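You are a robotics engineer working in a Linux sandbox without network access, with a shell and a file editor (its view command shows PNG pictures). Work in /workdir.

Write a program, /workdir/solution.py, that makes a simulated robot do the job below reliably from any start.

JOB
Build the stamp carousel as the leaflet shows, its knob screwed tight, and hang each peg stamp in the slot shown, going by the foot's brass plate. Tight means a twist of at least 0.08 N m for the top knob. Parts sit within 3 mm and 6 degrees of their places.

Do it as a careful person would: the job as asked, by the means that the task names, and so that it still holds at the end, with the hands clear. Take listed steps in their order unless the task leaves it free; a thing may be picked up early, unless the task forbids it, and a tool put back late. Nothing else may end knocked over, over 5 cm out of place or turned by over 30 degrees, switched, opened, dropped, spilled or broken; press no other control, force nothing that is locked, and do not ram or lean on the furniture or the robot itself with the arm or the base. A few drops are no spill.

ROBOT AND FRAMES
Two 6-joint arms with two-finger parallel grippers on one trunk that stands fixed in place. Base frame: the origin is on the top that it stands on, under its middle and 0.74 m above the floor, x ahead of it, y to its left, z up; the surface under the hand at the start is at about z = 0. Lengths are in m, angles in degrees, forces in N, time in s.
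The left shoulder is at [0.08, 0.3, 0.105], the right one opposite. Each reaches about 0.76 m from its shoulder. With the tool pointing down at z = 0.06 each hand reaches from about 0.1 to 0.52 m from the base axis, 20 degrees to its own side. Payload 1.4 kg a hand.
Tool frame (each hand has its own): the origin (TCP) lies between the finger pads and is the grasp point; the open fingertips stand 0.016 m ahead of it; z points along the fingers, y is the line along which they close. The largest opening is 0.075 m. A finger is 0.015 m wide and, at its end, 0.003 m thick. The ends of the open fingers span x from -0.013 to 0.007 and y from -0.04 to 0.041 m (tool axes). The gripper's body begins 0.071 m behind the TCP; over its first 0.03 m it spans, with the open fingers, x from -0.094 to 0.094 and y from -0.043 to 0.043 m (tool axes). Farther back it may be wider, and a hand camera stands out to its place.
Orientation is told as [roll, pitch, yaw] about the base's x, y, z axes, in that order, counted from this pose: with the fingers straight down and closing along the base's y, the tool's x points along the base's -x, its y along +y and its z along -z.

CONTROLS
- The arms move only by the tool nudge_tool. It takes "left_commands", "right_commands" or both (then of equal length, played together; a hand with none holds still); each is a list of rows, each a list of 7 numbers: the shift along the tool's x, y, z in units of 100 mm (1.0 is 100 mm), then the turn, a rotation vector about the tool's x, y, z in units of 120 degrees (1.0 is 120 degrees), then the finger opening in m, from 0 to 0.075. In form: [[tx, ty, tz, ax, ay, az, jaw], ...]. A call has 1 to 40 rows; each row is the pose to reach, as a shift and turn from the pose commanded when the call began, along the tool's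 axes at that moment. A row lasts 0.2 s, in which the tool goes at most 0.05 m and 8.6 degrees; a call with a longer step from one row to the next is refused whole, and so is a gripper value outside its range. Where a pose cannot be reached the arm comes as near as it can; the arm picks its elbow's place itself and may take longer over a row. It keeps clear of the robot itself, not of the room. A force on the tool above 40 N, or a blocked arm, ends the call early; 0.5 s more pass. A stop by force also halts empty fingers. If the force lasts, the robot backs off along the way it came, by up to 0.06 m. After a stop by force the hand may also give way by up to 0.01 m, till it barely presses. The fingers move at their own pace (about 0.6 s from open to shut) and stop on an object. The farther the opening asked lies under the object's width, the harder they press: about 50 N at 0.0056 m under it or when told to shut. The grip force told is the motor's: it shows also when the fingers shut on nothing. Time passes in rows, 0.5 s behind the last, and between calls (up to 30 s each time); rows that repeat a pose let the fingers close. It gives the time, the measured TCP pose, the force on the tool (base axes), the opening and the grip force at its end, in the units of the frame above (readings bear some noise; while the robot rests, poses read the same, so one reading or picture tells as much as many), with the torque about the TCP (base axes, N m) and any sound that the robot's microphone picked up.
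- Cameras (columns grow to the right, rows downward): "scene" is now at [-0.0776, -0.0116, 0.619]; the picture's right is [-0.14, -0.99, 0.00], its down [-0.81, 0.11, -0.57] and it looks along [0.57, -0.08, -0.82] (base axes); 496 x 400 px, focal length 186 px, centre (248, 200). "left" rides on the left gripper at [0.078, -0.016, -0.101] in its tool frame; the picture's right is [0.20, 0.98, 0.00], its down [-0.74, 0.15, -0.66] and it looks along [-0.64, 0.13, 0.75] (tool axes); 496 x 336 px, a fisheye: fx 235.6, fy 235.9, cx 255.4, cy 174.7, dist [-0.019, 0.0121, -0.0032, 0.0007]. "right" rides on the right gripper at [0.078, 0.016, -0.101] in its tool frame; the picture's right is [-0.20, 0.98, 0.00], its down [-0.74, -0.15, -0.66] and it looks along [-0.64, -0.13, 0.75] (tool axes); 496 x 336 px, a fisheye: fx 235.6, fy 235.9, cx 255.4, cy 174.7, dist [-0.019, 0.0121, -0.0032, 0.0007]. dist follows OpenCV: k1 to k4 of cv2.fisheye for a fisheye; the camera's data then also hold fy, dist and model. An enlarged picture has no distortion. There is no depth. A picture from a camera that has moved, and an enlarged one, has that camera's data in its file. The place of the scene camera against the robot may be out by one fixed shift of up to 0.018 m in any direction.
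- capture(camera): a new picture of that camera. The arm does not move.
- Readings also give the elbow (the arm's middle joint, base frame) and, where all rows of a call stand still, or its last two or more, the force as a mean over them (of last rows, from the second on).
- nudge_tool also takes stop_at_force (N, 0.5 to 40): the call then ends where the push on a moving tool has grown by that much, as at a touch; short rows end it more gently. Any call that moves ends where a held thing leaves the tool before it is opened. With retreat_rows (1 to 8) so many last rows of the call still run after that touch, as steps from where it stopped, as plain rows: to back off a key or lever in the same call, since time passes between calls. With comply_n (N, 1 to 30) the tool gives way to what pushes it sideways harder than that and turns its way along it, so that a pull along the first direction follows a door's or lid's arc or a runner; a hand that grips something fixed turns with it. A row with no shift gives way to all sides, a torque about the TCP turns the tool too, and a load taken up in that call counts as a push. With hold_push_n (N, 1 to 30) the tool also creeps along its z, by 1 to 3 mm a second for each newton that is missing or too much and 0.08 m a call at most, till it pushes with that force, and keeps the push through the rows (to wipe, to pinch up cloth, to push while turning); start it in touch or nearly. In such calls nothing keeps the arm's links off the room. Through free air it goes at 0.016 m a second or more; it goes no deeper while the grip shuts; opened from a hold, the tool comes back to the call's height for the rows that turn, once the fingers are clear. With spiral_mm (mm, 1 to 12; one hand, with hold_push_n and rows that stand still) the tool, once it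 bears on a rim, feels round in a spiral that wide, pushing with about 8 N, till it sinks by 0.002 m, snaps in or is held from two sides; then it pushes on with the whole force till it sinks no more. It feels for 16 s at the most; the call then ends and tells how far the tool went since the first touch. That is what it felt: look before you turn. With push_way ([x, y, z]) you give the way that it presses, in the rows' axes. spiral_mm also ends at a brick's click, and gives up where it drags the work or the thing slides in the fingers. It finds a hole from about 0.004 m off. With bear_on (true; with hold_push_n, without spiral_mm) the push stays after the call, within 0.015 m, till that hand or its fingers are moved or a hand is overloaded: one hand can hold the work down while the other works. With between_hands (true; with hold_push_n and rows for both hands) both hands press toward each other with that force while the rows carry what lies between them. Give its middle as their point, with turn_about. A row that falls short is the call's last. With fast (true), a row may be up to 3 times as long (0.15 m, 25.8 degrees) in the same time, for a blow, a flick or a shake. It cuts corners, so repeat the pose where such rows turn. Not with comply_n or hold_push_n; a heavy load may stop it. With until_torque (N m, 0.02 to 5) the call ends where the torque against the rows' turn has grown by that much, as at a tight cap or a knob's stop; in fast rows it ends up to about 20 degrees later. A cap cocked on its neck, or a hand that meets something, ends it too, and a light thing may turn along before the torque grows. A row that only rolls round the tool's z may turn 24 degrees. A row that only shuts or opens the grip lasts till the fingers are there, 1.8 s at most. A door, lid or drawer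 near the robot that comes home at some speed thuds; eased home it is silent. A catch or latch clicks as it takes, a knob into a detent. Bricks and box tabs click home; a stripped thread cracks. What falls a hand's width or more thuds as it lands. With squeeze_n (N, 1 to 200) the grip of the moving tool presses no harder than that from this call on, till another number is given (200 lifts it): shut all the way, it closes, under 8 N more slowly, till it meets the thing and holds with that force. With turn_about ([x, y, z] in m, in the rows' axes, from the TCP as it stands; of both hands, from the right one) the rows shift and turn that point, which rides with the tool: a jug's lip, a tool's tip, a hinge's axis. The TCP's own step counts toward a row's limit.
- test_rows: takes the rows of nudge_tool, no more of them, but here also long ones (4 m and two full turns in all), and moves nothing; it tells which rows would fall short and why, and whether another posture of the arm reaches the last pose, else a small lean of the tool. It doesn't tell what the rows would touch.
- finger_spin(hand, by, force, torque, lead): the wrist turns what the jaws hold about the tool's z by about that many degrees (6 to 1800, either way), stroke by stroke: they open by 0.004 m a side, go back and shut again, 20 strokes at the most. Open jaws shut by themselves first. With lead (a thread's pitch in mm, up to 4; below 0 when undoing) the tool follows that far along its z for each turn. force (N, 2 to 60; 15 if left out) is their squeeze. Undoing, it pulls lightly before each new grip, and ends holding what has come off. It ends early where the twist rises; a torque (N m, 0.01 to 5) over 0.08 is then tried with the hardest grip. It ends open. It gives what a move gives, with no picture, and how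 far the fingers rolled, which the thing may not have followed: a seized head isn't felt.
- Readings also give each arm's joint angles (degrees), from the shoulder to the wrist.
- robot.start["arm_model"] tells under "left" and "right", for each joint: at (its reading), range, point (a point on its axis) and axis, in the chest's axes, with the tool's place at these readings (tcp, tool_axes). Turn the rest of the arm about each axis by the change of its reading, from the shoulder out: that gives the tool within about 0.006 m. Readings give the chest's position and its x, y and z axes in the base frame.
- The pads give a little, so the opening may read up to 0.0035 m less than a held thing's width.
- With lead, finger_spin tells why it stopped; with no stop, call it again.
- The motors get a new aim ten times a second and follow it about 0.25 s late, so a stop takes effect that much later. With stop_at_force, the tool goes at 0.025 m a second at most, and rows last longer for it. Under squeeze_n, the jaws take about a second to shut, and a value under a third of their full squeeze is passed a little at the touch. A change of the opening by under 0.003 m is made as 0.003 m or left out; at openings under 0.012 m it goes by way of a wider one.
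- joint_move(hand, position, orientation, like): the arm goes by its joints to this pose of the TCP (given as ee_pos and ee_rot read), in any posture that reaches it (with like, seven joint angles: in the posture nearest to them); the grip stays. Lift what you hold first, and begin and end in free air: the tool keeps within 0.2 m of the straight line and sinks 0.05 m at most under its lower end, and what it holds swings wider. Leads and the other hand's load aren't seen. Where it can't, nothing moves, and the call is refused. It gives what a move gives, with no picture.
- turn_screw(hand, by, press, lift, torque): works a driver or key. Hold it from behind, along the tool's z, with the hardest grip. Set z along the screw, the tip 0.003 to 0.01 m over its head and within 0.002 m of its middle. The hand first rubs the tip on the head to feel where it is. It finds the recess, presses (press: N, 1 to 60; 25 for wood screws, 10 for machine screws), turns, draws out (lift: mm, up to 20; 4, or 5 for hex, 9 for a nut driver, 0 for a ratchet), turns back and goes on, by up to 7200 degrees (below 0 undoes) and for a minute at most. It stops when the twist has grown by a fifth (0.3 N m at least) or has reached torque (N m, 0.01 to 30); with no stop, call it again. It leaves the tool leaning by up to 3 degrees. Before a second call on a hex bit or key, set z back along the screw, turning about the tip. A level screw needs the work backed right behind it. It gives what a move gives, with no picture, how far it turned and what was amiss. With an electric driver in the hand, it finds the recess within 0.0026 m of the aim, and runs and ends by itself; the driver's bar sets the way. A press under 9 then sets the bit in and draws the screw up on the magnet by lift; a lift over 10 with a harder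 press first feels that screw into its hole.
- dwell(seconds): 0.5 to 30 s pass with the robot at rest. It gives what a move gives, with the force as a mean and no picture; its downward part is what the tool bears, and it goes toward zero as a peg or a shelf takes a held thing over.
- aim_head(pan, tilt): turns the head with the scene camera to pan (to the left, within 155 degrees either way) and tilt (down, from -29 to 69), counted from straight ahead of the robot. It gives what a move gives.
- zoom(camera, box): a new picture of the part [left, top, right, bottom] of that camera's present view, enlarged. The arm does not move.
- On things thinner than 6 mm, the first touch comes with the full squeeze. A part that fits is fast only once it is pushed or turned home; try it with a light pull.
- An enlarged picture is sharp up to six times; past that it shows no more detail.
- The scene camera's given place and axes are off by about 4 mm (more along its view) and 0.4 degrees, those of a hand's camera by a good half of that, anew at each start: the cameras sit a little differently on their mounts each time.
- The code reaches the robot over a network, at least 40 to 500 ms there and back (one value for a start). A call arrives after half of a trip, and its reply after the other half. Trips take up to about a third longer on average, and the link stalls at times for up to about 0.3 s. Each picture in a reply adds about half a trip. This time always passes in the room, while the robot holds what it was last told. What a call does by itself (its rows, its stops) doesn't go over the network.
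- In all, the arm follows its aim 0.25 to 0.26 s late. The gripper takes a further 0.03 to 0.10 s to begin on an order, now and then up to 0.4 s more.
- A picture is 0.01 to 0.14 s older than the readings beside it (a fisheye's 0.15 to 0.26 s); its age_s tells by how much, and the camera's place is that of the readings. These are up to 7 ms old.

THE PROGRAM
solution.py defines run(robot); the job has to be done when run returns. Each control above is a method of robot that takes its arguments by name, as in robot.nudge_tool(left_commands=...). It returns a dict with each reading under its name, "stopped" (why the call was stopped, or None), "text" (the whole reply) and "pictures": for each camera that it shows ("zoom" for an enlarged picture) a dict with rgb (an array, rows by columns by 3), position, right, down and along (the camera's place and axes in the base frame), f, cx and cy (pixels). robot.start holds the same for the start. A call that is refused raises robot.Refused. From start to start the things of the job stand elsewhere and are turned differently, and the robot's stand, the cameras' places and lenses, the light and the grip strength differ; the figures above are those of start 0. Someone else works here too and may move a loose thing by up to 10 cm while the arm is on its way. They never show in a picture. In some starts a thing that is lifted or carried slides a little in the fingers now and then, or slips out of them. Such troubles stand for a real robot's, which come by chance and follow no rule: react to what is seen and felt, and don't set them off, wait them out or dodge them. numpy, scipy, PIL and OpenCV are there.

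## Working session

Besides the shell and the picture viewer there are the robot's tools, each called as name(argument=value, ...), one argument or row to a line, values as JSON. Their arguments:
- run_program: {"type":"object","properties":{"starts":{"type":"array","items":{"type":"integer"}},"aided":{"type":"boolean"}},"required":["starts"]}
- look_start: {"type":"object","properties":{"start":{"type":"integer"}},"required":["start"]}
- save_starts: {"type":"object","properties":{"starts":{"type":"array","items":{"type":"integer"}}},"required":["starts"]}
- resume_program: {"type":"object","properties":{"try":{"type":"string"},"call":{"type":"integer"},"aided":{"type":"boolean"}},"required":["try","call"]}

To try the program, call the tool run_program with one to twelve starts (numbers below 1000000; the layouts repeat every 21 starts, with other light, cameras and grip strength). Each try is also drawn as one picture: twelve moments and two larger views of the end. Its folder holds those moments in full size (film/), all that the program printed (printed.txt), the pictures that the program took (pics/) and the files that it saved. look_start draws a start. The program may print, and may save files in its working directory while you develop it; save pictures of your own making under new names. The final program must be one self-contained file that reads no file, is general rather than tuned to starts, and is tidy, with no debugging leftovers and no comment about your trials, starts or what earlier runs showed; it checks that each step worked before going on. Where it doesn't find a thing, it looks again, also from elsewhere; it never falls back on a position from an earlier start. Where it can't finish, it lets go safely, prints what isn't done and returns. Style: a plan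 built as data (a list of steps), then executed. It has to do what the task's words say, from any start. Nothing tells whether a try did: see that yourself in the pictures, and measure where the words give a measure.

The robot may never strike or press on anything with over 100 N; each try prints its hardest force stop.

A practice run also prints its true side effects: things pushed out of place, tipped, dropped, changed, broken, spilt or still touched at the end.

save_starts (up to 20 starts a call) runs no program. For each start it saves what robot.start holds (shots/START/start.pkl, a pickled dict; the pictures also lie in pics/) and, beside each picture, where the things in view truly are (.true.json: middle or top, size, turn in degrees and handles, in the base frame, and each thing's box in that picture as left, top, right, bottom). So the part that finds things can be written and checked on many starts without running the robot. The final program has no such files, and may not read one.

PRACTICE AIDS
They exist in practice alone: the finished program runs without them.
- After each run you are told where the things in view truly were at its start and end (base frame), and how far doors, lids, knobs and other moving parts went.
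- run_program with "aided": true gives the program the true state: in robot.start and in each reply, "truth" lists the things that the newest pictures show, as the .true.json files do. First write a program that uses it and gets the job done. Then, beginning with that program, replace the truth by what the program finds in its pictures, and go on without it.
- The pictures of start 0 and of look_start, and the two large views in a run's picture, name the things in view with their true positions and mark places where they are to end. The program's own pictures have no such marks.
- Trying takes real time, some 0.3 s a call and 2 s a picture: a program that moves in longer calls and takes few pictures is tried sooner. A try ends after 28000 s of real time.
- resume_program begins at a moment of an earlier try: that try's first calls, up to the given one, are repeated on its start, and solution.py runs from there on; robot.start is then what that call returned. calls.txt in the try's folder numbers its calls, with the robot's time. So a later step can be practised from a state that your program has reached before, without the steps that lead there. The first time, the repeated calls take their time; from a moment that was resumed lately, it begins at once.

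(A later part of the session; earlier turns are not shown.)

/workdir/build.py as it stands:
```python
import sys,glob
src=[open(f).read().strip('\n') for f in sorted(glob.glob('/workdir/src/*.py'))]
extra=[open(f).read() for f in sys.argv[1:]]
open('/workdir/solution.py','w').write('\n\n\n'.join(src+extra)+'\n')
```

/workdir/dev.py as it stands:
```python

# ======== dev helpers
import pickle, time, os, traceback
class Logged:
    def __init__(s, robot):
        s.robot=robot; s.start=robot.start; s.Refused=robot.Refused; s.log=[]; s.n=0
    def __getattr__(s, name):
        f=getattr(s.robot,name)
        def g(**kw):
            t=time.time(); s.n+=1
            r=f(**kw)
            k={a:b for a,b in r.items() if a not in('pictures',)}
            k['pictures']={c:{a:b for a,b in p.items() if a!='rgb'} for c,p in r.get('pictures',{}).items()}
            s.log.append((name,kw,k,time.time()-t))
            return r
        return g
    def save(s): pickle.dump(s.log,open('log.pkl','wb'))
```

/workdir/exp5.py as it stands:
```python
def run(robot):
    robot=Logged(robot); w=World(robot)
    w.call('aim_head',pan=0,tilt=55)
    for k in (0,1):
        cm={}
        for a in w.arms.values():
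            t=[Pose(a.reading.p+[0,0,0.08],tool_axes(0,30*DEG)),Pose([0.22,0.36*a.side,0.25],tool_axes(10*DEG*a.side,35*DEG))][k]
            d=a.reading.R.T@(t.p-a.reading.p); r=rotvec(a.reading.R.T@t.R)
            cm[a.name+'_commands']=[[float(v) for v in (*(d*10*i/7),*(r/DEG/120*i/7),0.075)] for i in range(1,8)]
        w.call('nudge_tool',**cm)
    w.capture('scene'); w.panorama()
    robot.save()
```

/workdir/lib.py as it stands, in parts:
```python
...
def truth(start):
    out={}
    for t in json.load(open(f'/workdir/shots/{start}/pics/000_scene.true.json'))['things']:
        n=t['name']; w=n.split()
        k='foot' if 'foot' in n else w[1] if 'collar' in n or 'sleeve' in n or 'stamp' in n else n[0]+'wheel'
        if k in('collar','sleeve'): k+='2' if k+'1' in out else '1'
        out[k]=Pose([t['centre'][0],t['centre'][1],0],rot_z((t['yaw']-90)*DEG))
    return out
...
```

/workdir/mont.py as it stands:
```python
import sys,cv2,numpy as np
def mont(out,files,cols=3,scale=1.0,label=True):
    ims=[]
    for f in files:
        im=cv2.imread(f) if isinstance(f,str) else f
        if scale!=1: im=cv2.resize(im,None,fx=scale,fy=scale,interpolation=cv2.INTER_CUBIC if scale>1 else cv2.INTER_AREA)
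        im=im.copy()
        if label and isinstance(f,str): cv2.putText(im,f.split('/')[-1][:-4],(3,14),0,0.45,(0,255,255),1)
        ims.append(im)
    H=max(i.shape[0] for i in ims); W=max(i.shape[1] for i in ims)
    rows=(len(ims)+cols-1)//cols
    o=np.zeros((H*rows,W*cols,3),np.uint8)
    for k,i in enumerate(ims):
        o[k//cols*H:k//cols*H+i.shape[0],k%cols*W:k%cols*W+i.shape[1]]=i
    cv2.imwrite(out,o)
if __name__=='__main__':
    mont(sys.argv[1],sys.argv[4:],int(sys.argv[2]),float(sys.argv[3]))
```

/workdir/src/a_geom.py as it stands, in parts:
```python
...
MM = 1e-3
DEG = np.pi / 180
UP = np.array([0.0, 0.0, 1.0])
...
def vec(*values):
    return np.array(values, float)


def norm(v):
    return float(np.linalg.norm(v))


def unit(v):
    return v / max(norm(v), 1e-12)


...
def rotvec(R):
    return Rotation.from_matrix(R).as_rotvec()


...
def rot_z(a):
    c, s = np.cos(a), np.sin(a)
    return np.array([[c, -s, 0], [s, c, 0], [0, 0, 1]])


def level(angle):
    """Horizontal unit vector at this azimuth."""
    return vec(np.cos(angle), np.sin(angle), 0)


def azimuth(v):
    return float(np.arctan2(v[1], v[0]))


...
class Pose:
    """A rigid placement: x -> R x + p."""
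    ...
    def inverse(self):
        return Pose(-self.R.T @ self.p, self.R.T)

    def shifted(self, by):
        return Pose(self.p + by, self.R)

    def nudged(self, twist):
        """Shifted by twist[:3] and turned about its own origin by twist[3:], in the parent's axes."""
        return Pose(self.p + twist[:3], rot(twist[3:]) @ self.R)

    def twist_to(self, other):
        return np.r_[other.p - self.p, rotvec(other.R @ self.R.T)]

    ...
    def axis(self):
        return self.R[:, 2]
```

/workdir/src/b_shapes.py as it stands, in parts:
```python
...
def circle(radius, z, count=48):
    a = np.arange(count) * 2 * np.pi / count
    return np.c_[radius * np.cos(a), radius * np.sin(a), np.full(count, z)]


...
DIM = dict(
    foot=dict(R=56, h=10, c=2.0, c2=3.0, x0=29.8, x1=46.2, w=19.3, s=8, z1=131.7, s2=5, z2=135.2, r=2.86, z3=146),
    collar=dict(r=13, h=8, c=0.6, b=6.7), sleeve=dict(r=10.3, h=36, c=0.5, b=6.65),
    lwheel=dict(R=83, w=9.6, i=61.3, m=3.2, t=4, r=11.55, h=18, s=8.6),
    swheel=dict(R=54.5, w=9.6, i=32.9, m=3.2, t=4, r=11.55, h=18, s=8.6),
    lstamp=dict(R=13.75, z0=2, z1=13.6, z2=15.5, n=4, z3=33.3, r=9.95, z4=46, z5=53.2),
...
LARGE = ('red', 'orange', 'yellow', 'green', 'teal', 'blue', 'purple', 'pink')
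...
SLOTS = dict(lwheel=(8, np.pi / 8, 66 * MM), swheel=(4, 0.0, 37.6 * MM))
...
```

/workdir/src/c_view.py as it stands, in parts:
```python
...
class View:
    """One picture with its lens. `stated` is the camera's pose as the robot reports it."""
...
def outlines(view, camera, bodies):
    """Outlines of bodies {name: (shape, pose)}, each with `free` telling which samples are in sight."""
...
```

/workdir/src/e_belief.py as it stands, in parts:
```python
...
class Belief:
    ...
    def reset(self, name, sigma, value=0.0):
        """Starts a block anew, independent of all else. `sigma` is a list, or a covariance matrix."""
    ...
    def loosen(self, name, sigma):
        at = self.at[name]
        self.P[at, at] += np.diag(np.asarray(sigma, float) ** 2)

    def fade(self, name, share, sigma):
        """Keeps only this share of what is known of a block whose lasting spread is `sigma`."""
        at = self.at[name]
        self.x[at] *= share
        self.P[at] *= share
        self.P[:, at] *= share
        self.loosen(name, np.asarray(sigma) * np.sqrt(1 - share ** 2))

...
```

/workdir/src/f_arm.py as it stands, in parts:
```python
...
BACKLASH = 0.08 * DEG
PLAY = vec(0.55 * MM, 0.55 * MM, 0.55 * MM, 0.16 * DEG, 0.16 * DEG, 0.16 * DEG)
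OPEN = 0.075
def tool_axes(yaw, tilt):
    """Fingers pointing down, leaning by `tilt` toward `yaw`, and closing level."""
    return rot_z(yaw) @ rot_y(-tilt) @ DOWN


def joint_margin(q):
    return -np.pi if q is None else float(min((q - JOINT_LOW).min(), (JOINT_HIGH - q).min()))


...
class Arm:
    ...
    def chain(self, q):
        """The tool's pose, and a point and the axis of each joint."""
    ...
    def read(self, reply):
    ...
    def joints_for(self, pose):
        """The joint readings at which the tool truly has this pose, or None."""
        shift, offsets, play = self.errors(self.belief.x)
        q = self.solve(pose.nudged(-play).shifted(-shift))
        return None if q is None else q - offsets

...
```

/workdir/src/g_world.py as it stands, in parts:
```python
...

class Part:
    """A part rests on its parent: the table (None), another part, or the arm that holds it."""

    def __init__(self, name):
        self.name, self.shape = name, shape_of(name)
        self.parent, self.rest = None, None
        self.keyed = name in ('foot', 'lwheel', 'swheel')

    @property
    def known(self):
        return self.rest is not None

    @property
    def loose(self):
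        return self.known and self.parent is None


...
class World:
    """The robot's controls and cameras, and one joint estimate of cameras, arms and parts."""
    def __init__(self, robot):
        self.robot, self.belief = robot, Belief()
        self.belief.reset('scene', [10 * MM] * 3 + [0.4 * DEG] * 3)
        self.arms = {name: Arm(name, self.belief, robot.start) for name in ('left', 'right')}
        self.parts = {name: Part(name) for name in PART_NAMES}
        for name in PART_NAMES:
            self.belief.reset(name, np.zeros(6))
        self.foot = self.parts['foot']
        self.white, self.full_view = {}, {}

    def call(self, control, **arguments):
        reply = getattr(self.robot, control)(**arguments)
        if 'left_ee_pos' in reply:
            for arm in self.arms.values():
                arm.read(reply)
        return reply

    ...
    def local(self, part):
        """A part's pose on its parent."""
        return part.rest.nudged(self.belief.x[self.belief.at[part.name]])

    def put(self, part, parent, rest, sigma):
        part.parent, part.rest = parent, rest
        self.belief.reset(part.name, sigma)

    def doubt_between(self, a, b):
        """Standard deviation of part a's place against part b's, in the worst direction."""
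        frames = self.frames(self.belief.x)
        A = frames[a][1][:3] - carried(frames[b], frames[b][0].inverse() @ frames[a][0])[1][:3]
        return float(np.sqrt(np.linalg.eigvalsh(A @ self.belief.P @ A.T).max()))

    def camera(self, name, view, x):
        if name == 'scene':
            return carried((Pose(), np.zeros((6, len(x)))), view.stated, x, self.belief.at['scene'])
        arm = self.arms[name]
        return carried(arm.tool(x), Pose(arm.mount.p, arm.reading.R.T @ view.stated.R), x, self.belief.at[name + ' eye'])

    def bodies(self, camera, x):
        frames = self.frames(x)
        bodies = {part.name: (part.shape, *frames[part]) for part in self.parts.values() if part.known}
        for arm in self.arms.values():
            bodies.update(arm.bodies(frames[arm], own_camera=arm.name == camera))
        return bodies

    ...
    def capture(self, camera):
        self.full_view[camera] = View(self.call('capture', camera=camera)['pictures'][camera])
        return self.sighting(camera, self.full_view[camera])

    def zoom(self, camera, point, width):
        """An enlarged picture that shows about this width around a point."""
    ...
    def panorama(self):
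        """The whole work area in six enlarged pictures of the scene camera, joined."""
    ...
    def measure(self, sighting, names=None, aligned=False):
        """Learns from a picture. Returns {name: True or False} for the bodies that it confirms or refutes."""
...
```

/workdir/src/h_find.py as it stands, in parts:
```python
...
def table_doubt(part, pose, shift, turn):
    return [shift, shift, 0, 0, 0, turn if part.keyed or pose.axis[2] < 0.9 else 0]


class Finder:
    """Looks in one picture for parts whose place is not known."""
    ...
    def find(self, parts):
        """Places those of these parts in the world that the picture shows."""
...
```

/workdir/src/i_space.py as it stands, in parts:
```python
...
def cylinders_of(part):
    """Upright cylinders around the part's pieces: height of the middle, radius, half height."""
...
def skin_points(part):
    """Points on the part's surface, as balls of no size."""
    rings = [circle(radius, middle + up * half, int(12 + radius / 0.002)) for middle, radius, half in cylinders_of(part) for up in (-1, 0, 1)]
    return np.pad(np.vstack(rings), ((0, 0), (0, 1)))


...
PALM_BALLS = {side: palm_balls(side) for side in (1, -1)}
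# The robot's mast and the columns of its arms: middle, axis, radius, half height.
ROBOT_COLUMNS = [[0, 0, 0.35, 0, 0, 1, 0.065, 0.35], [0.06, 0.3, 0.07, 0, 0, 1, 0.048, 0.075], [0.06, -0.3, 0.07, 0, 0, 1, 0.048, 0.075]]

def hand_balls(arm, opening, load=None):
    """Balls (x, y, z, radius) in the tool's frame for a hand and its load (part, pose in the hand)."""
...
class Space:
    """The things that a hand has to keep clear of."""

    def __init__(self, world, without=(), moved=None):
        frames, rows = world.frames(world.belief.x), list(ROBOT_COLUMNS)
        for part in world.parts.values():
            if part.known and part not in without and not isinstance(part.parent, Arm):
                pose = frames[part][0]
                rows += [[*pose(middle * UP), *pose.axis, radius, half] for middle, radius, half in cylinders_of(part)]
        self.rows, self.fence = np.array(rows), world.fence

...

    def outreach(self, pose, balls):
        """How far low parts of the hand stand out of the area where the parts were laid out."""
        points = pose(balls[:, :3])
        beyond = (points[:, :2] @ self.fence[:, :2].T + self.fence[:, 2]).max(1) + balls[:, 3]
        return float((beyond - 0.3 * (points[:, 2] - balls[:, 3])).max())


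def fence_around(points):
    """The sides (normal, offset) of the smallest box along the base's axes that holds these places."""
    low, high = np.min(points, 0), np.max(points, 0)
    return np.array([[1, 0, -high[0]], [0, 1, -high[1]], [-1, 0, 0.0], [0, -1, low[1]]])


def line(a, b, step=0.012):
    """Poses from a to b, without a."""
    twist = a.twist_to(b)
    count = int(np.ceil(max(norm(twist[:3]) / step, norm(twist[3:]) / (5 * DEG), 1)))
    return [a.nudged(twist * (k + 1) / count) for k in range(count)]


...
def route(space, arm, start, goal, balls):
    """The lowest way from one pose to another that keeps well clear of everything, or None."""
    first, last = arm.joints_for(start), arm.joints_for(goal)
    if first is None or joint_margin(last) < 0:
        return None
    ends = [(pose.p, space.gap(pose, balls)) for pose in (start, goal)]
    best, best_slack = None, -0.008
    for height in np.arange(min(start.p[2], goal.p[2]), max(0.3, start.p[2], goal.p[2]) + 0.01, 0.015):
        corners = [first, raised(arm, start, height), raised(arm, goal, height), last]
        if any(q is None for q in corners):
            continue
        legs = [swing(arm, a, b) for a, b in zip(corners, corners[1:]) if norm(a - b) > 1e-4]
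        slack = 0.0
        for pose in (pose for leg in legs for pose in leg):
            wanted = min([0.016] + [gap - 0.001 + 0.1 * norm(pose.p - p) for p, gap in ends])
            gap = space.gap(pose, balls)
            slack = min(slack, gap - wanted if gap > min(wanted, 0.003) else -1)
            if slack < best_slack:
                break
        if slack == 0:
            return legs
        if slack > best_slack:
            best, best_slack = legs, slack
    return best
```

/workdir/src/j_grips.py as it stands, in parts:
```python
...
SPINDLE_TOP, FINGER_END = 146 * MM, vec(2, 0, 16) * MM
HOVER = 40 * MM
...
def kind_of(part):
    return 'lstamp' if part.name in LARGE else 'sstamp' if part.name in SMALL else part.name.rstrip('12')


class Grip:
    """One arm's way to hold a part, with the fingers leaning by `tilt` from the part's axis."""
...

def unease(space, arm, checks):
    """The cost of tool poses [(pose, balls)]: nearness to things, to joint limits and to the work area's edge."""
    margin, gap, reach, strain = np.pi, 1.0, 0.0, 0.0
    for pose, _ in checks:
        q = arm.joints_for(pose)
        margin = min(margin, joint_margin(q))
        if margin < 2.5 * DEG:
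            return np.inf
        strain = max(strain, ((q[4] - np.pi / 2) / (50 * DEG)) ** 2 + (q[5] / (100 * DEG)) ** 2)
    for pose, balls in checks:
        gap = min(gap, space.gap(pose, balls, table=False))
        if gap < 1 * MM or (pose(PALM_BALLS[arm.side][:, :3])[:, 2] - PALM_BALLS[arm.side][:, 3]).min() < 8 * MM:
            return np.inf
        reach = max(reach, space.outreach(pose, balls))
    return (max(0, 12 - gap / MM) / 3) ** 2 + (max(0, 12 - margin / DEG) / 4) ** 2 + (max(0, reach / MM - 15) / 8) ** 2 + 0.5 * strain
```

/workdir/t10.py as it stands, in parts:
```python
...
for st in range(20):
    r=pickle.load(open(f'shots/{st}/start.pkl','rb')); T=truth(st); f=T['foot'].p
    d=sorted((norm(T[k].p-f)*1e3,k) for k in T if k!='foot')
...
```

```bash
cd /workdir && python3 - <<'EOF'
p='src/i_space.py'; s=open(p).read()
i=s.index('    def __init__(self, world, without'); j=s.index('    def outreach')
s=s[:i]+'''    def __init__(self, world, without=()):
        frames, rows = world.frames(world.belief.x), list(FIXTURES)
        for part in world.parts.values():
            if part.known and part not in without and not isinstance(part.parent, Arm):
                pose = frames[part][0]
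                rows += [[*pose(middle * UP), *pose.axis, radius, half] for middle, radius, half in cylinders_of(part)]
        self.rows, self.fence = np.array(rows), world.fence

    def gaps(self, pose, balls):
        """The distance of the balls from the table and from each other thing, up to 3 cm."""
        points, radii = pose(balls[:, :3]), balls[:, 3:]
        size = np.hypot(self.rows[:, 6], self.rows[:, 7])[:, None] + 0.03
        near = np.all((self.rows[:, :3] + size > (points - radii).min(0)) & (self.rows[:, :3] - size < (points + radii).max(0)), 1)
        middle, axis, (radius, half) = self.rows[near, :3], self.rows[near, 3:6], self.rows[near, 6:].T
        along = points @ axis.T - np.sum(middle * axis, 1)
        square_distance = np.sum(points ** 2, 1)[:, None] - 2 * points @ middle.T + np.sum(middle ** 2, 1)
        side, end = np.sqrt(np.maximum(square_distance - along ** 2, 0)) - radius, np.abs(along) - half
        distance = np.minimum(np.maximum(side, end), 0) + np.hypot(np.maximum(side, 0), np.maximum(end, 0))
        gaps = np.full(len(self.rows), 0.03)
        gaps[near] = (distance - radii).min(0)
        return np.minimum(np.r_[(points[:, 2:] - radii).min(), gaps], 0.03)

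'''+s[j:]
s=s.replace('ROBOT_COLUMNS','FIXTURES')
s=s.replace("space.gap(pose, balls)) for pose in (start","space.gaps(pose, balls)) for pose in (start")
s=s.replace('''            wanted = min([0.016] + [gap - 0.001 + 0.1 * norm(pose.p - p) for p, gap in ends])
            gap = space.gap(pose, balls)
            slack = min(slack, gap - wanted if gap > min(wanted, 0.003) else -1)
''','''            wanted = np.min([gaps - 0.002 + 0.1 * norm(pose.p - p) for p, gaps in ends], 0).clip(None, 0.016)
            gaps = space.gaps(pose, balls)
            slack = min(slack, (gaps - wanted).min() if np.all(gaps > wanted.clip(None, 0.004)) else -1)
''')
open(p,'w').write(s)
p='src/j_grips.py'; s=open(p).read()
i=s.index('def unease')
s=s[:i]+'''def unease(arm, checks):
    """The cost of a move [(space, tool pose, balls)]: nearness to things, to joint limits and to the work area's edge."""
    margin, strain, reach, gaps = np.pi, 0.0, 0.0, {}
    for _, pose, _ in checks:
        q = arm.joints_for(pose)
        margin = min(margin, joint_margin(q))
        if margin < 2.5 * DEG or (pose(PALM_BALLS[arm.side][:, :3])[:, 2] - PALM_BALLS[arm.side][:, 3]).min() < 10 * MM:
            return np.inf
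        strain = max(strain, ((q[4] - np.pi / 2) / (50 * DEG)) ** 2 + (q[5] / (100 * DEG)) ** 2)
    for space, pose, balls in checks:
        gaps[space] = np.minimum(gaps.get(space, 1.0), space.gaps(pose, balls)[1:])
        if gaps[space].min() < 0.8 * MM:
            return np.inf
        reach = max(reach, space.outreach(pose, balls))
    crowding = sum(np.sum((np.maximum(0, 12 - gap / MM) / 3.5) ** 2) for gap in gaps.values())
    return crowding + (max(0, 12 - margin / DEG) / 4) ** 2 + (max(0, reach / MM - 15) / 10) ** 2 + 0.5 * strain


class Transfer:
    """A way to move a part: the grip, its spin about the part, the part's turn on its seat, and the way out of its place."""

    def __init__(self, cost, grip, spin, turn, way_out):
        self.cost, self.grip, self.arm, self.spin, self.turn, self.way_out = cost, grip, grip.arm, spin, turn, way_out


def way_out(world, part, space):
    """A sideways shift after which the part can be lifted straight up."""
    pose, skin = world.pose(part), skin_points(part)
    away = unit((pose.p - world.pose(world.foot).p) * [1, 1, 0])
    shifts = [0 * UP] + [length * rot_z(angle * DEG) @ away for length in (0.008, 0.016, 0.028) for angle in (0, 40, -40)]
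    room = [min(space.gaps(pose.shifted(shift + up * UP), skin)[1:].min() for up in (0.003, 0.02, HOVER, 0.06)) for shift in shifts]
    return shifts[int(np.argmax(np.minimum(room, 0.005)))]


def choose_transfer(world, part, seat, arms):
    """The easiest way to take the part from the table to its seat, or None."""
    spins = np.arange(36) * 10 * DEG
    space, pose, best = Space(world, [part]), world.pose(part), None
    out = way_out(world, part, space)
    for arm in arms:
        for tilt in seat.tilts:
            grip = Grip(arm, part, tilt * DEG)
            spread, shut = hand_balls(arm, grip.wide), hand_balls(arm, grip.width)
            picks = np.array([unease(arm, [(space, tool.shifted(up * UP), spread) for up in (0, 0.012, 0.025, HOVER)]
                                     + [(space, tool.shifted(out + up * UP), shut) for up in ((0.003, HOVER) if out.any() else ())])
                              for tool in (grip.tool(pose, spin) for spin in spins)])
            if picks.min() + seat.price(grip) > (best.cost if best else 1e3):
                continue
            places = np.array([unease(arm, seat.checks(grip, spin)) for spin in spins])
            steps = np.arange(36) - np.arange(36)[:, None]
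            costs = np.where(steps % (9 if part.keyed else 1) == 0, picks[:, None] + places + seat.price(grip), np.inf)
            i, j = np.unravel_index(costs.argmin(), costs.shape)
            if costs[i, j] < (best.cost if best else 1e3):
                best = Transfer(costs[i, j], grip, spins[i], spins[j] - spins[i], out)
    return best


class SpindleSeat:
    """A place on the spindle, at a height above the table."""
    tilts = (28, 34, 22, 38, 16)

    def __init__(self, world, part, height):
        self.world, self.parent, self.height = world, world.foot, height
        self.space, self.foot = Space(world, [part]), world.pose(world.foot)

    def at(self, height):
        return Pose(height * UP)

    def lowest(self, grip):
        """How far down the hand can take the part before the spindle's top meets the gripper."""
        return max(self.height + 1 * MM, SPINDLE_TOP + 7 * MM - grip.height - 78 * MM / np.cos(grip.tilt))

    def price(self, grip):
        return ((self.lowest(grip) - self.height) / 0.025) ** 2 + ((grip.tilt / DEG - 26) / 12) ** 2

    def checks(self, grip, spin):
        balls = hand_balls(grip.arm, grip.ajar)
        return [(self.space, grip.tool(self.foot @ self.at(height), spin), balls) for height in (SPINDLE_TOP + 0.016, self.lowest(grip))]


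class SlotSeat:
    """A wheel's slot. Its frame is that of a stamp hanging there, with x pointing out of the slot."""
    tilts = (22, 30, 14, 6, 36, -4, -14)

    def __init__(self, world, part, wheel, number):
        slots, first, radius = SLOTS[wheel.name]
        size = DIM[kind_of(part)]
        angle = first + number * 2 * np.pi / slots
        self.parent, self.wheel = wheel, world.pose(wheel)
        self.home = Pose(radius * level(angle) + (DIM[wheel.name]['t'] - size['z3']) * MM * UP, rot_z(angle))
        self.entry = (DIM[wheel.name]['R'] + size['R'] + 4) * MM - radius
        self.space, self.beside, self.skin = Space(world, [part]), Space(world, [part, wheel]), skin_points(part)

    def at(self, out, up):
        return self.home @ Pose([out, 0, up])

    def blocked(self):
        return min(self.beside.gaps(self.wheel @ self.at(self.entry * share, 4 * MM), self.skin).min() for share in (0, 0.5, 1)) < 3 * MM

    def price(self, grip):
        return ((grip.tilt / DEG - 22) / 14) ** 2

    def checks(self, grip, spin):
        shut, ajar = hand_balls(grip.arm, grip.width), hand_balls(grip.arm, grip.ajar)
        way = [(0, 0, ajar), (0, 0.015, ajar), (0, HOVER, ajar), (self.entry / 2, 0.004, shut), (self.entry, 0.004, shut), (self.entry, HOVER, shut)]
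        return [(self.space, grip.tool(self.wheel @ self.at(out, up), spin), balls) for out, up, balls in way]
'''
open(p,'w').write(s)
p='src/g_world.py'; s=open(p).read()
s=s.replace("        self.white, self.full_view = {}, {}\n","        self.white, self.full_view, self.fence = {}, {}, None\n")
open(p,'w').write(s)
EOF
cat > src/k_moves.py <<'EOF'
# ---------------------------------------------------------------- moving and looking

class Trouble(Exception):
    """Something is not as the step expects it."""


class Mover:
    """Moves the arms by their true poses."""

    def __init__(self, world):
        self.world = world
        self.jaw = {arm: OPEN for arm in world.arms.values()}

    def load(self, arm):
        return next((part for part in self.world.parts.values() if part.known and part.parent is arm), None)

    def rows_call(self, arm, aims, **options):
        """Plays aims (poses as the robot reads them) as rows."""
        before, rows = arm.reading, []
        for aim in aims:
            twist = before.twist_to(aim)
            rows.append([float(v) for v in (*(before.R.T @ twist[:3] / 0.1), *(before.R.T @ twist[3:] / (120 * DEG)), self.jaw[arm])])
        reply = self.world.call('nudge_tool', **{arm.name + '_commands': rows}, **options)
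        gone = before.twist_to(arm.reading)
        self.world.belief.fade(arm.name + ' play', 0.95 * np.exp(-norm(gone[:3]) / 0.1 - norm(gone[3:]) / (30 * DEG)), PLAY)
        return reply

    def follow(self, arm, legs, pace=0.03, **options):
        """Takes the tool along legs (lists of true poses), pausing between them. `pace` is a row's length."""
        aims, q, lag = [], arm.joints, arm.lag
        for leg in legs:
            joints = [arm.joints_for(pose) for pose in leg]
            if min(joint_margin(angles) for angles in joints) < -0.5 * DEG:
                raise Trouble('a pose is out of reach')
            if abs(joints[-1][0] - q[0]) > 0.04 * DEG:
                lag = -np.sign(joints[-1][0] - q[0]) * BACKLASH
            poses = [aims[-1] if aims else arm.reading] + [arm.chain(angles + vec(arm.lag - lag, 0, 0, 0, 0, 0))[0] for angles in joints]
            steps = [a.twist_to(b) for a, b in zip(poses, poses[1:])]
            total = np.r_[0, np.cumsum([max(norm(step[:3]) / pace, norm(step[3:]) / (7 * DEG), 1e-6) for step in steps])]
            count = int(np.ceil(total[-1]))
            for at in np.linspace(0, total[-1], count + 1)[1:]:
                k = min(np.searchsorted(total, at), len(steps)) - 1
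                aims.append(poses[k].nudged(steps[k] * (at - total[k]) / (total[k + 1] - total[k])))
            aims.append(aims[-1])
            q = joints[-1]
        for first in range(0, len(aims), 40):
            reply = self.rows_call(arm, aims[first:first + 40], **options)
            if reply['stopped']:
                break
        return reply

    def glide(self, arm, goal, pace=0.012, **options):
        """A straight move; it fails where the robot ends it early."""
        stopped = self.follow(arm, [line(arm.pose, goal)], pace, **options)['stopped']
        if stopped:
            raise Trouble(stopped)

    def settle(self, arm, goal, within=0.6 * MM):
        """Moves straight to the goal and makes up for the joints' friction."""
        for _ in range(4):
            miss = arm.pose.twist_to(goal)
            if norm(miss[:3]) < within and norm(miss[3:]) < 0.8 * DEG:
                break
            self.glide(arm, goal, 0.008)

    def set_jaw(self, arm, opening, **options):
        self.jaw[arm] = opening
        return self.rows_call(arm, [arm.reading] * 3, **options)

    def travel(self, arm, goal, opening=None):
        """Goes to a pose by a way that is clear of all things."""
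        part = self.load(arm)
        width = arm.opening if part or opening is None else max(arm.opening, opening)
        balls = hand_balls(arm, width, part and (part, self.world.local(part)))
        legs = route(Space(self.world), arm, arm.pose, goal, balls)
        if legs is None:
            raise Trouble('no clear way')
        if opening is not None:
            self.jaw[arm] = opening
        if legs:
            stopped = self.follow(arm, legs)['stopped']
            if stopped:
                raise Trouble(stopped)

    def park(self, arm):
        goal = parking(arm)
        if norm(arm.pose.p - goal.p) > 0.02:
            self.travel(arm, goal)


def parking(arm):
    return Pose([0.22, 0.36 * arm.side, 0.25], tool_axes(10 * DEG * arm.side, 35 * DEG))
EOF
cat > src/l_work.py <<'EOF'
# ---------------------------------------------------------------- the job's steps

# Places from which the left hand's camera overlooks the table: x, y, z, yaw, tilt. The right hand's are mirrored.
LOOKOUTS = ((0.24, 0.22, 0.19, -45, 18), (0.39, 0.18, 0.20, -85, 24), (0.36, 0.09, 0.21, 10, 26), (0.23, 0.02, 0.19, -10, 22), (0.21, 0.12, 0.14, -85, 18))
SQUEEZE = 25


class Worker(Mover):
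    """Finds, takes and fits the parts."""

    def look(self, arm, also=()):
        return self.world.measure(self.world.capture(arm.name), [p.name for p in self.world.parts.values() if p.known] + list(also))

    def peer(self, arm, point, width):
        return self.world.measure(self.world.zoom(arm.name, point, width))

    def unknown(self):
        return [part for part in self.world.parts.values() if not part.known]

    def get_ready(self):
        """Finds the parts, and learns where the cameras and hands truly are."""
        world = self.world
        world.call('aim_head', pan=0, tilt=55)
        for arm in world.arms.values():
            lifted = Pose(arm.pose.p + 0.08 * UP, tool_axes(0, 30 * DEG))
            self.follow(arm, [line(arm.pose, lifted), line(lifted, parking(arm))])
        world.capture('scene')
        Finder(world, world.panorama()).find(self.unknown())
        for part in world.parts.values():
            if part.known:
                world.put(part, None, world.pose(part), table_doubt(part, part.rest, 2.5 * MM, 1.5 * DEG))
        world.belief.reset('scene', SCENE_DOUBT, world.belief.x[world.belief.at['scene']])
        for arm in world.arms.values():
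            for x, y, z, yaw, tilt in LOOKOUTS:
                self.travel(arm, Pose([x, y * arm.side, z], tool_axes(yaw * arm.side * DEG, tilt * DEG)))
                sighting = world.capture(arm.name)
                world.measure(sighting, ['rim 1', 'rim -1'])
                world.measure(sighting)
                if self.unknown():
                    Finder(world, sighting).find(self.unknown())
            self.park(arm)
        world.measure(world.panorama())
        world.fence = fence_around([world.pose(part).p[:2] for part in world.parts.values() if part.known])

    def take(self, part, transfer):
        """Takes the part off the table."""
        world, grip, arm = self.world, transfer.grip, transfer.arm
        for other in world.arms.values():
            if other is not arm:
                self.park(other)
        self.travel(arm, grip.tool(world.pose(part), transfer.spin).shifted(HOVER * UP), grip.wide)
        for height in (0.018, 0.0):
            if self.look(arm).get(part.name) is False:
                raise Trouble(f'{part.name} is not where it was')
            self.glide(arm, grip.tool(world.pose(part), transfer.spin).shifted(height * UP))
        self.peer(arm, world.pose(part)(grip.height * 0.7 * UP), 0.075)
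        self.settle(arm, grip.tool(world.pose(part), transfer.spin))
        self.set_jaw(arm, 0.0, squeeze_n=SQUEEZE)
        if abs(arm.opening - grip.width + 1 * MM) > 3 * MM:
            raise Trouble(f'{part.name} is not in the fingers')
        rest = arm.pose.inverse() @ world.pose(part)
        rest.p[1] -= rest(grip.height * UP)[1]
        world.put(part, arm, rest, [1 * MM, 0.5 * MM, 1 * MM, 1 * DEG, 2 * DEG, 1 * DEG])
        tool = arm.pose
        lifts = [0.003 * UP, transfer.way_out + 0.003 * UP] * int(transfer.way_out.any()) + [transfer.way_out + HOVER * UP]
        stops = [tool] + [tool.shifted(lift) for lift in lifts]
        stopped = self.follow(arm, [line(a, b) for a, b in zip(stops, stops[1:])], 0.012)['stopped']
        if stopped:
            raise Trouble(stopped)
        self.check_hold(arm, part)

    def check_hold(self, arm, part, point=None, width=0.085):
        """Measures how the part sits in the fingers."""
        world = self.world
        world.belief.loosen(part.name, [1 * MM, 0.1 * MM, 1 * MM, 0.3 * DEG, 2 * DEG, 0.3 * DEG])
        seen = self.look(arm).get(part.name)
        if not part.keyed:
            seen = self.peer(arm, world.pose(part)(part.shape[0].centre + 0.01 * UP) if point is None else point, width).get(part.name)
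        if not seen:
            raise Trouble(f'{part.name} has moved in the fingers')

    def goal(self, arm, part, parent, place):
        """The tool's pose that brings the held part to `place` on the parent."""
        return self.world.pose(parent) @ place @ self.world.local(part).inverse()

    def let_go(self, part, transfer, parent, rest, sigma):
        arm = transfer.arm
        self.set_jaw(arm, transfer.grip.ajar)
        self.world.put(part, parent, rest, sigma)
        self.world.belief.loosen('foot', table_doubt(self.world.foot, Pose(), 1 * MM, 0.7 * DEG))

    def thread(self, part, seat, transfer):
        """Slides a collar, sleeve or wheel down the spindle."""
        world, arm, foot = self.world, transfer.arm, self.world.foot

        def goal(height):
            return self.goal(arm, part, foot, Pose(height * UP, rot_z(transfer.turn)))

        self.travel(arm, goal(SPINDLE_TOP + 0.016))
        for _ in range(2):
            self.check_hold(arm, part, world.pose(foot)((SPINDLE_TOP + 0.005) * UP))
            self.settle(arm, goal(SPINDLE_TOP + 0.004))
        for height in (SPINDLE_TOP - 0.008, SPINDLE_TOP - 0.024):
            height = max(height, seat.lowest(transfer.grip))
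            self.glide(arm, goal(height), 0.004)
            self.check_hold(arm, part, world.pose(foot)((height + 0.005) * UP))
            self.settle(arm, goal(height))
        self.glide(arm, goal(seat.lowest(transfer.grip)), 0.008)
        turn = rot_z(0) if part.keyed else rot_z(transfer.turn)
        self.let_go(part, transfer, foot, Pose(seat.height * UP, turn), [0.5 * MM, 0.5 * MM, 1 * MM, 0.5 * DEG, 0.5 * DEG, 3 * DEG * part.keyed])
        self.look(arm)
        self.glide(arm, arm.pose.shifted((SPINDLE_TOP + 0.03 - arm.pose.p[2]) * UP))
        self.look(arm)

    def hang(self, part, seat, transfer):
        """Slides a stamp into its slot and lets it down on its head."""
        world, arm, wheel = self.world, transfer.arm, seat.parent

        def goal(out, up):
            return self.goal(arm, part, wheel, seat.at(out, up) @ Pose(R=rot_z(transfer.turn)))

        def neck():
            return world.pose(part)(0.025 * UP)

        self.travel(arm, goal(seat.entry, HOVER))
        self.check_hold(arm, part, neck())
        self.glide(arm, goal(seat.entry, 0.0045))
        for out in (seat.entry - 0.008, 0.006):
            self.check_hold(arm, part, neck())
            self.glide(arm, goal(out, 0.0045), 0.005)
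            self.settle(arm, goal(out, 0.0045))
        self.check_hold(arm, part, neck())
        self.settle(arm, goal(0, 0.004))
        self.glide(arm, goal(0, 0.0005), 0.004)
        self.let_go(part, transfer, wheel, seat.home, [1 * MM, 1 * MM, 0.3 * MM, 1.5 * DEG, 1.5 * DEG, 0])
        world.belief.loosen(wheel.name, [0, 0, 0, 0, 0, 1 * DEG])
        self.glide(arm, arm.pose.shifted(HOVER * UP))
        self.look(arm)
EOF
python3 - <<'EOF'
p='/workdir/src/g_world.py'; s=open(p).read()
s=s.replace("self.belief.reset('scene', [10 * MM] * 3 + [0.4 * DEG] * 3)","self.belief.reset('scene', SCENE_DOUBT)")
s=s.replace("class Part:","SCENE_DOUBT = [10 * MM] * 3 + [0.4 * DEG] * 3\n\n\nclass Part:")
s=s.replace("{}, {}, None\n","{}, {}, fence_around([(0.5, 0.3), (0.5, -0.3)])\n")
open(p,'w').write(s)
EOF
cat > t14.py <<'EOF'
exec(open('lib.py').read())
class Fake:
    def __init__(s,st): s.start=pickle.load(open(f'shots/{st}/start.pkl','rb'))
for st in map(int,sys.argv[1:]):
    w=World(Fake(st)); T=truth(st)
    for k,p in T.items(): w.put(w.parts[k],None,p if w.parts[k].keyed else Pose(p.p),np.zeros(6))
    w.fence=fence_around([p.p[:2] for p in T.values()]+[(0.3,-0.33)])
    for a in w.arms.values():
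        print([round(joint_margin(a.joints_for(Pose([x,y*a.side,z],tool_axes(yaw*a.side*DEG,t*DEG))))/DEG) for x,y,z,yaw,t in LOOKOUTS],end=' ')
    print(); out=[]; t0=time.time()
    def do(part,seat,rest):
        tr=choose_transfer(w,part,seat,list(w.arms.values()))
        if tr is None: out.append(f'{part.name}:NONE')
        else:
            a=tr.arm; A=tr.grip.tool(w.pose(part),tr.spin); y=lambda P:round(azimuth(-P.R[:,0])/DEG)
            B=seat.checks(tr.grip,tr.spin+tr.turn)[-1 if isinstance(seat,SlotSeat) else 0][1]
            sp=Space(w,[part]); A=A.shifted(tr.way_out+HOVER*UP); legs=route(sp,a,A,B,hand_balls(a,tr.grip.width,(part,tr.grip.tool(Pose(),tr.spin).inverse())))
            out.append(f'{part.name}:{a.name[0]}{tr.grip.tilt/DEG:.0f},{y(A)}>{y(B)},c{tr.cost:.0f},h{max(p.p[2] for l in legs for p in l)*1e3 if legs else -1:.0f}'+('out' if tr.way_out.any() else '')+('BLK' if isinstance(seat,SlotSeat) and seat.blocked() else ''))
        w.put(part,seat.parent,rest,np.zeros(6))
    P=w.parts; f=T['foot'].p
    sl=sorted(('sleeve1','sleeve2'),key=lambda k:norm(T[k].p-f))
    for k,h in (('collar1',10),(sl[0],18),('lwheel',54)): do(P[k],SpindleSeat(w,P[k],h*MM),Pose(h*MM*UP))
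    for k in sorted(LARGE,key=lambda k:norm(T[k].p-f)): s=SlotSeat(w,P[k],P['lwheel'],LARGE.index(k)); do(P[k],s,s.home)
    for k,h in ((sl[1],72),('swheel',108)): do(P[k],SpindleSeat(w,P[k],h*MM),Pose(h*MM*UP))
    s=SlotSeat(w,P['white'],P['swheel'],0); do(P['white'],s,s.home)
    do(P['collar2'],SpindleSeat(w,P['collar2'],126*MM),Pose(126*MM*UP))
    print(st,'%.0fs'%(time.time()-t0),' '.join(out))
EOF
python3 t14.py 0 3 17 19
```

```text
[10, 1, 9, 11, 21] [10, 1, 9, 11, 21] 
0 8s collar1:l38,40>-49,c8,h193 sleeve2:l28,-30>-49,c4,h216 lwheel:r34,36>31,c2,h198 green:l36,-100>-92,c15,h127out teal:r22,60>44,c8,h138 blue:l22,-20>-32,c8,h118 red:l22,-60>-57,c8,h118 orange:l22,-10>-41,c8,h227 yellow:r22,80>43,c8,h216 purple:l22,-10>-46,c8,h118 pink:l22,0>-42,c8,h153 sleeve1:l28,-20>-49,c1,h202 swheel:r28,66>41,c1,h189 white:l22,-70>-19,c8,h173 collar2:l28,-10>-39,c2,h180
[10, 1, 9, 11, 21] [10, 1, 9, 11, 21] 
3 7s collar1:l28,10>-41,c8,h181 sleeve2:l28,0>-41,c4,h203 lwheel:r34,30>29,c2,h199 purple:l36,-100>-38,c11,h117out green:l22,0>-44,c9,h123 teal:l22,-50>-48,c8,h160 orange:r22,70>46,c8,h208 blue:l22,-10>-34,c8,h118 red:l22,-60>-59,c8,h119 pink:l22,0>-44,c8,h156 yellow:l22,20>-49,c8,h188 sleeve1:l28,-20>-41,c1,h216 swheel:r28,67>49,c1,h187 white:l22,-70>-21,c8,h173 collar2:l28,-20>-41,c2,h181
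[10, 1, 9, 11, 21] [10, 1, 9, 11, 21] 
17 8s collar1:l28,-20>-48,c7,h182 sleeve1:l28,-20>-48,c4,h216 lwheel:l38,-50>-48,c2,h189 blue:l30,-80>-31,c9,h123 green:l22,-30>-40,c8,h213 teal:r22,70>45,c8,h153 red:l22,-70>-56,c8,h118 pink:l22,-30>-41,c8,h125 purple:l22,-50>-45,c8,h118 orange:l22,-10>-40,c8,h202 yellow:r36,80>45,c15,h205 sleeve2:l28,-80>-48,c1,h203 swheel:r28,56>42,c1,h187 white:r22,20>22,c8,h175 collar2:l28,0>-38,c2,h181
[10, 1, 9, 11, 21] [10, 1, 9, 11, 21] 
19 9s collar1:l38,40>-39,c8,h181 sleeve2:l28,-40>-39,c4,h203 lwheel:l38,-48>-59,c2,h192 green:l36,-90>-101,c11,h137out teal:l22,-50>-17,c8,h228 red:l22,-50>-56,c8,h118 blue:l22,-30>-32,c8,h121 orange:l22,-10>-51,c8,h223 purple:r22,80>74,c8,h118 pink:l22,0>-52,c8,h118 yellow:l-14,-20>-167,c26,h255 sleeve1:l28,-20>-39,c1,h203 swheel:r28,60>61,c1,h187 white:l22,-60>-29,c8,h175 collar2:l28,10>-39,c2,h180
```

```bash
cd /workdir && python3 - <<'EOF'
p='src/j_grips.py'; s=open(p).read()
s=s.replace("""        strain = max(strain, ((q[4] - np.pi / 2) / (50 * DEG)) ** 2 + (q[5] / (100 * DEG)) ** 2)
""","""        stretch = max(0, norm((pose.p - arm.shoulder)[:2]) - 0.42)
        strain = max(strain, ((q[4] - np.pi / 2) / (50 * DEG)) ** 2 + (q[5] / (100 * DEG)) ** 2 + (stretch / 0.04) ** 2)
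""")
open(p,'w').write(s)
p='src/l_work.py'; s=open(p).read()
s=s.replace("(0.39, 0.18, 0.20, -85, 24)","(0.39, 0.18, 0.19, -80, 29)")
open(p,'w').write(s)
EOF
cat >> dev.py <<'EOF'
_LOG=open('dev.txt','w') if os.path.basename(os.getcwd())!='workdir' else open('/dev/null','w')
def note(*a): print(*a,file=_LOG,flush=True)
np.set_printoptions(precision=1,suppress=True,linewidth=200)
_U=np.repeat([1e3,57.3],3)
def _overlay(w,s):
    view=s.view; im=(255*(view.rgb[:,:,::-1]/255.)**0.7).astype('u1'); x=w.belief.x
    for o in outlines(view,w.camera(s.camera,view,x)[0],{k:b[:2] for k,b in w.bodies(s.camera,x).items()}):
        if o.piece.material=='robot' or o.piece.kind=='rim': continue
        for p in o.uv[o.free]: cv2.circle(im,tuple(np.round(p*8).astype(int)),5,(0,255,0),-1,cv2.LINE_AA,3)
    return im
_measure=World.measure
def _m(w,s,*a,**k):
    before=w.frames(w.belief.x); v=_measure(w,s,*a,**k); n=w.robot.n; after=w.frames(w.belief.x)
    if k.get('aligned'): return v
    os.makedirs('m',exist_ok=True); cv2.imwrite(f'm/{n:04d}.jpg',_overlay(w,s))
    t=f'{n} see {s.camera} {"zoom" if s.view.dist is None else "full"} n={sum(x[1] for x in w.support.values()):.0f} low='+','.join(f'{k}:{x[0]:.2f}/{x[1]:.0f}' for k,x in w.support.items() if x[0]<0.7 and x[1]>6)
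    for a in w.arms.values():
        if a.name==s.camera: t+=f' dtool={before[a][0].twist_to(after[a][0])*_U}'
    for p in w.parts.values():
        if p.known and isinstance(p.parent,Arm):
            L=w.local(p); F=w.pose(w.foot).inverse()@w.pose(p); sp=w.support.get(p.name,(0,0))
            t+=f' held {p.name} {sp[0]:.2f}/{sp[1]:.0f} off={w.belief.x[w.belief.at[p.name]]*_U} onfoot={F.p*1e3} lean={F.axis[:2]*57.3}'+(f' yaw={azimuth(F.R[:,0])/DEG:.1f}' if p.keyed else '')+f' sd={w.doubt_between(p,w.foot)*1e3:.1f}'
    note(t); return v
World.measure=_m
_rows=Mover.rows_call
def _r(m,arm,aims,**k):
    r=_rows(m,arm,aims,**k)
    note(f"{m.world.robot.n} move {arm.name} {len(aims)} t={r['clock']} at={arm.pose.p*1e3} miss={arm.reading.twist_to(aims[-1])*_U} w={arm.opening*1e3:.1f} g={r[arm.name+'_finger_force']} F={r[arm.name+'_wrist_force']} T={r[arm.name+'_torque']}",r['stopped'] or '',[l for l in r['text'].split('\n') if 'sound' in l or 'hear' in l] or '')
    return r
Mover.rows_call=_r
def checkpoint(worker,label):
    w=worker.world; r=w.robot; w.robot=None
    pickle.dump(worker,open(f'ck{r.n}.pkl','wb')) if 0 else None
    state=dict(x=w.belief.x,P=w.belief.P,white=w.white,fence=w.fence,n=r.n,
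        views={k:dict(v.__dict__,stated=(v.stated.p,v.stated.R)) for k,v in w.full_view.items()},
        parts={k:(p.parent.name if p.parent else None,(p.rest.p,p.rest.R) if p.known else None) for k,p in w.parts.items()},
        arms={k:(a.lag,a.base_angle,a.mount.p,a.mount.R,worker.jaw[a]) for k,a in w.arms.items()})
    w.robot=r; w.call('dwell',seconds=0.5); state['n']=r.n
    pickle.dump(state,open(f'ck{r.n}.pkl','wb')); note('CHECKPOINT',r.n,label)
def restore(robot,run,n):
    st=pickle.load(open(f'/workdir/runs/{run}/ck{n}.pkl','rb')); first=robot.start
    robot.start=pickle.load(open(f'/workdir/runs/{run}/start.pkl','rb')); pickle.dump(robot.start,open('start.pkl','wb'))
    w=World(robot); robot.n=n; wk=Worker(w); w.belief.x,w.belief.P,w.white,w.fence=st['x'],st['P'],st['white'],st['fence']
    for k,d in st['views'].items(): v=View.__new__(View); v.__dict__=dict(d,stated=Pose(*d['stated'])); w.full_view[k]=v
    for k,(par,rest) in st['parts'].items():
        p=w.parts[k]; p.parent=w.arms.get(par) or w.parts.get(par); p.rest=rest and Pose(*rest)
    for k,(lag,b,p,R,j) in st['arms'].items(): a=w.arms[k]; a.read(first); a.lag,a.base_angle,a.mount,wk.jaw[a]=lag,b,Pose(p,R),j
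    return wk
def begin(robot):
    pickle.dump(dict(robot.start),open('start.pkl','wb')); return Worker(World(robot))
EOF
cat > exp6.py <<'EOF'
def do(k,name,seat_of,skill):
    w=k.world; part=w.parts[name]; seat=seat_of(part); tr=choose_transfer(w,part,seat,list(w.arms.values()))
    note('=====',name,tr.arm.name,tr.grip.tilt/DEG,tr.spin/DEG,tr.turn/DEG,tr.cost)
    k.take(part,tr); skill(part,seat,tr); note('local',name,w.local(part).p*1e3,rotvec(w.local(part).R)/DEG); checkpoint(k,name)
def run(robot):
    robot=Logged(robot)
    try:
        k=begin(robot); w=k.world
        k.get_ready(); note({n:w.pose(p).p[:2]*1e3 for n,p in w.parts.items() if p.known}); note('x',w.belief.x[w.belief.at['left']]*np.r_[[1e3]*3,[57.3]*6],w.belief.x[w.belief.at['right']]*np.r_[[1e3]*3,[57.3]*6],w.belief.x[:6]*_U); checkpoint(k,'ready')
        do(k,'collar1',lambda p:SpindleSeat(w,p,10*MM),k.thread)
        do(k,'sleeve1',lambda p:SpindleSeat(w,p,18*MM),k.thread)
    except Exception: note(traceback.format_exc())
    finally: robot.save()
EOF
python3 build.py dev.py exp6.py && python3 -c "import solution"
```

```text
(no output)
```

run_program(
  starts=[1],
)

```text
start 1: the program ran to its end; ended at 144 s after 112 calls; force stops 0; side effects: none; picture: runs/010_start1/film.png
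truly, at the start (base frame, m): carousel foot middle [0.331, 0.022, 0.073], turned -82.0 degrees; brass collar middle [0.482, 0.215, 0.004], turned -162.0 degrees; spindle sleeve middle [0.403, 0.204, 0.018], turned -167.0 degrees; large slotted wheel middle [0.418, -0.216, 0.009], turned -98.0 degrees; spindle sleeve middle [0.491, 0.016, 0.018], turned 146.0 degrees; small slotted wheel middle [0.14, -0.038, 0.009], turned -107.0 degrees; brass collar middle [0.418, 0.247, 0.004], turned -168.0 degrees; large red peg stamp middle [0.221, 0.101, 0.027], turned -159.0 degrees; large orange peg stamp middle [0.328, 0.24, 0.027], turned -179.0 degrees; large yellow peg stamp middle [0.214, 0.264, 0.027], turned 170.0 degrees; large green peg stamp middle [0.343, 0.141, 0.027], turned -176.0 degrees; large teal peg stamp middle [0.167, 0.071, 0.027], turned 167.0 degrees; large blue peg stamp middle [0.336, 0.189, 0.027], turned 169.0 degrees; large purple peg stamp middle [0.216, 0.208, 0.027], turned 150.0 degrees; large pink peg stamp middle [0.284, 0.158, 0.027], turned 171.0 degrees; small white peg stamp middle [0.281, -0.207, 0.024], turned 171.0 degrees
truly, at the end (base frame, m): carousel foot middle [0.331, 0.022, 0.073], turned -82.0 degrees; brass collar middle [0.482, 0.215, 0.004], turned -162.0 degrees; spindle sleeve middle [0.33, 0.022, 0.038], turned 167.0 degrees; large slotted wheel middle [0.418, -0.216, 0.009], turned -98.0 degrees; spindle sleeve middle [0.491, 0.016, 0.018], turned 146.0 degrees; small slotted wheel middle [0.14, -0.038, 0.009], turned -107.0 degrees; brass collar middle [0.331, 0.022, 0.016], turned 71.0 degrees; large red peg stamp middle [0.221, 0.101, 0.027], turned -159.0 degrees; large orange peg stamp middle [0.328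, 0.24, 0.027], turned -179.0 degrees; large yellow peg stamp middle [0.214, 0.264, 0.027], turned 170.0 degrees; large green peg stamp middle [0.343, 0.141, 0.027], turned -176.0 degrees; large teal peg stamp middle [0.167, 0.071, 0.027], turned 167.0 degrees; large blue peg stamp middle [0.336, 0.189, 0.027], turned 169.0 degrees; large purple peg stamp middle [0.216, 0.208, 0.027], turned 150.0 degrees; large pink peg stamp middle [0.284, 0.158, 0.027], turned 171.0 degrees; small white peg stamp middle [0.281, -0.207, 0.024], turned 171.0 degrees
```

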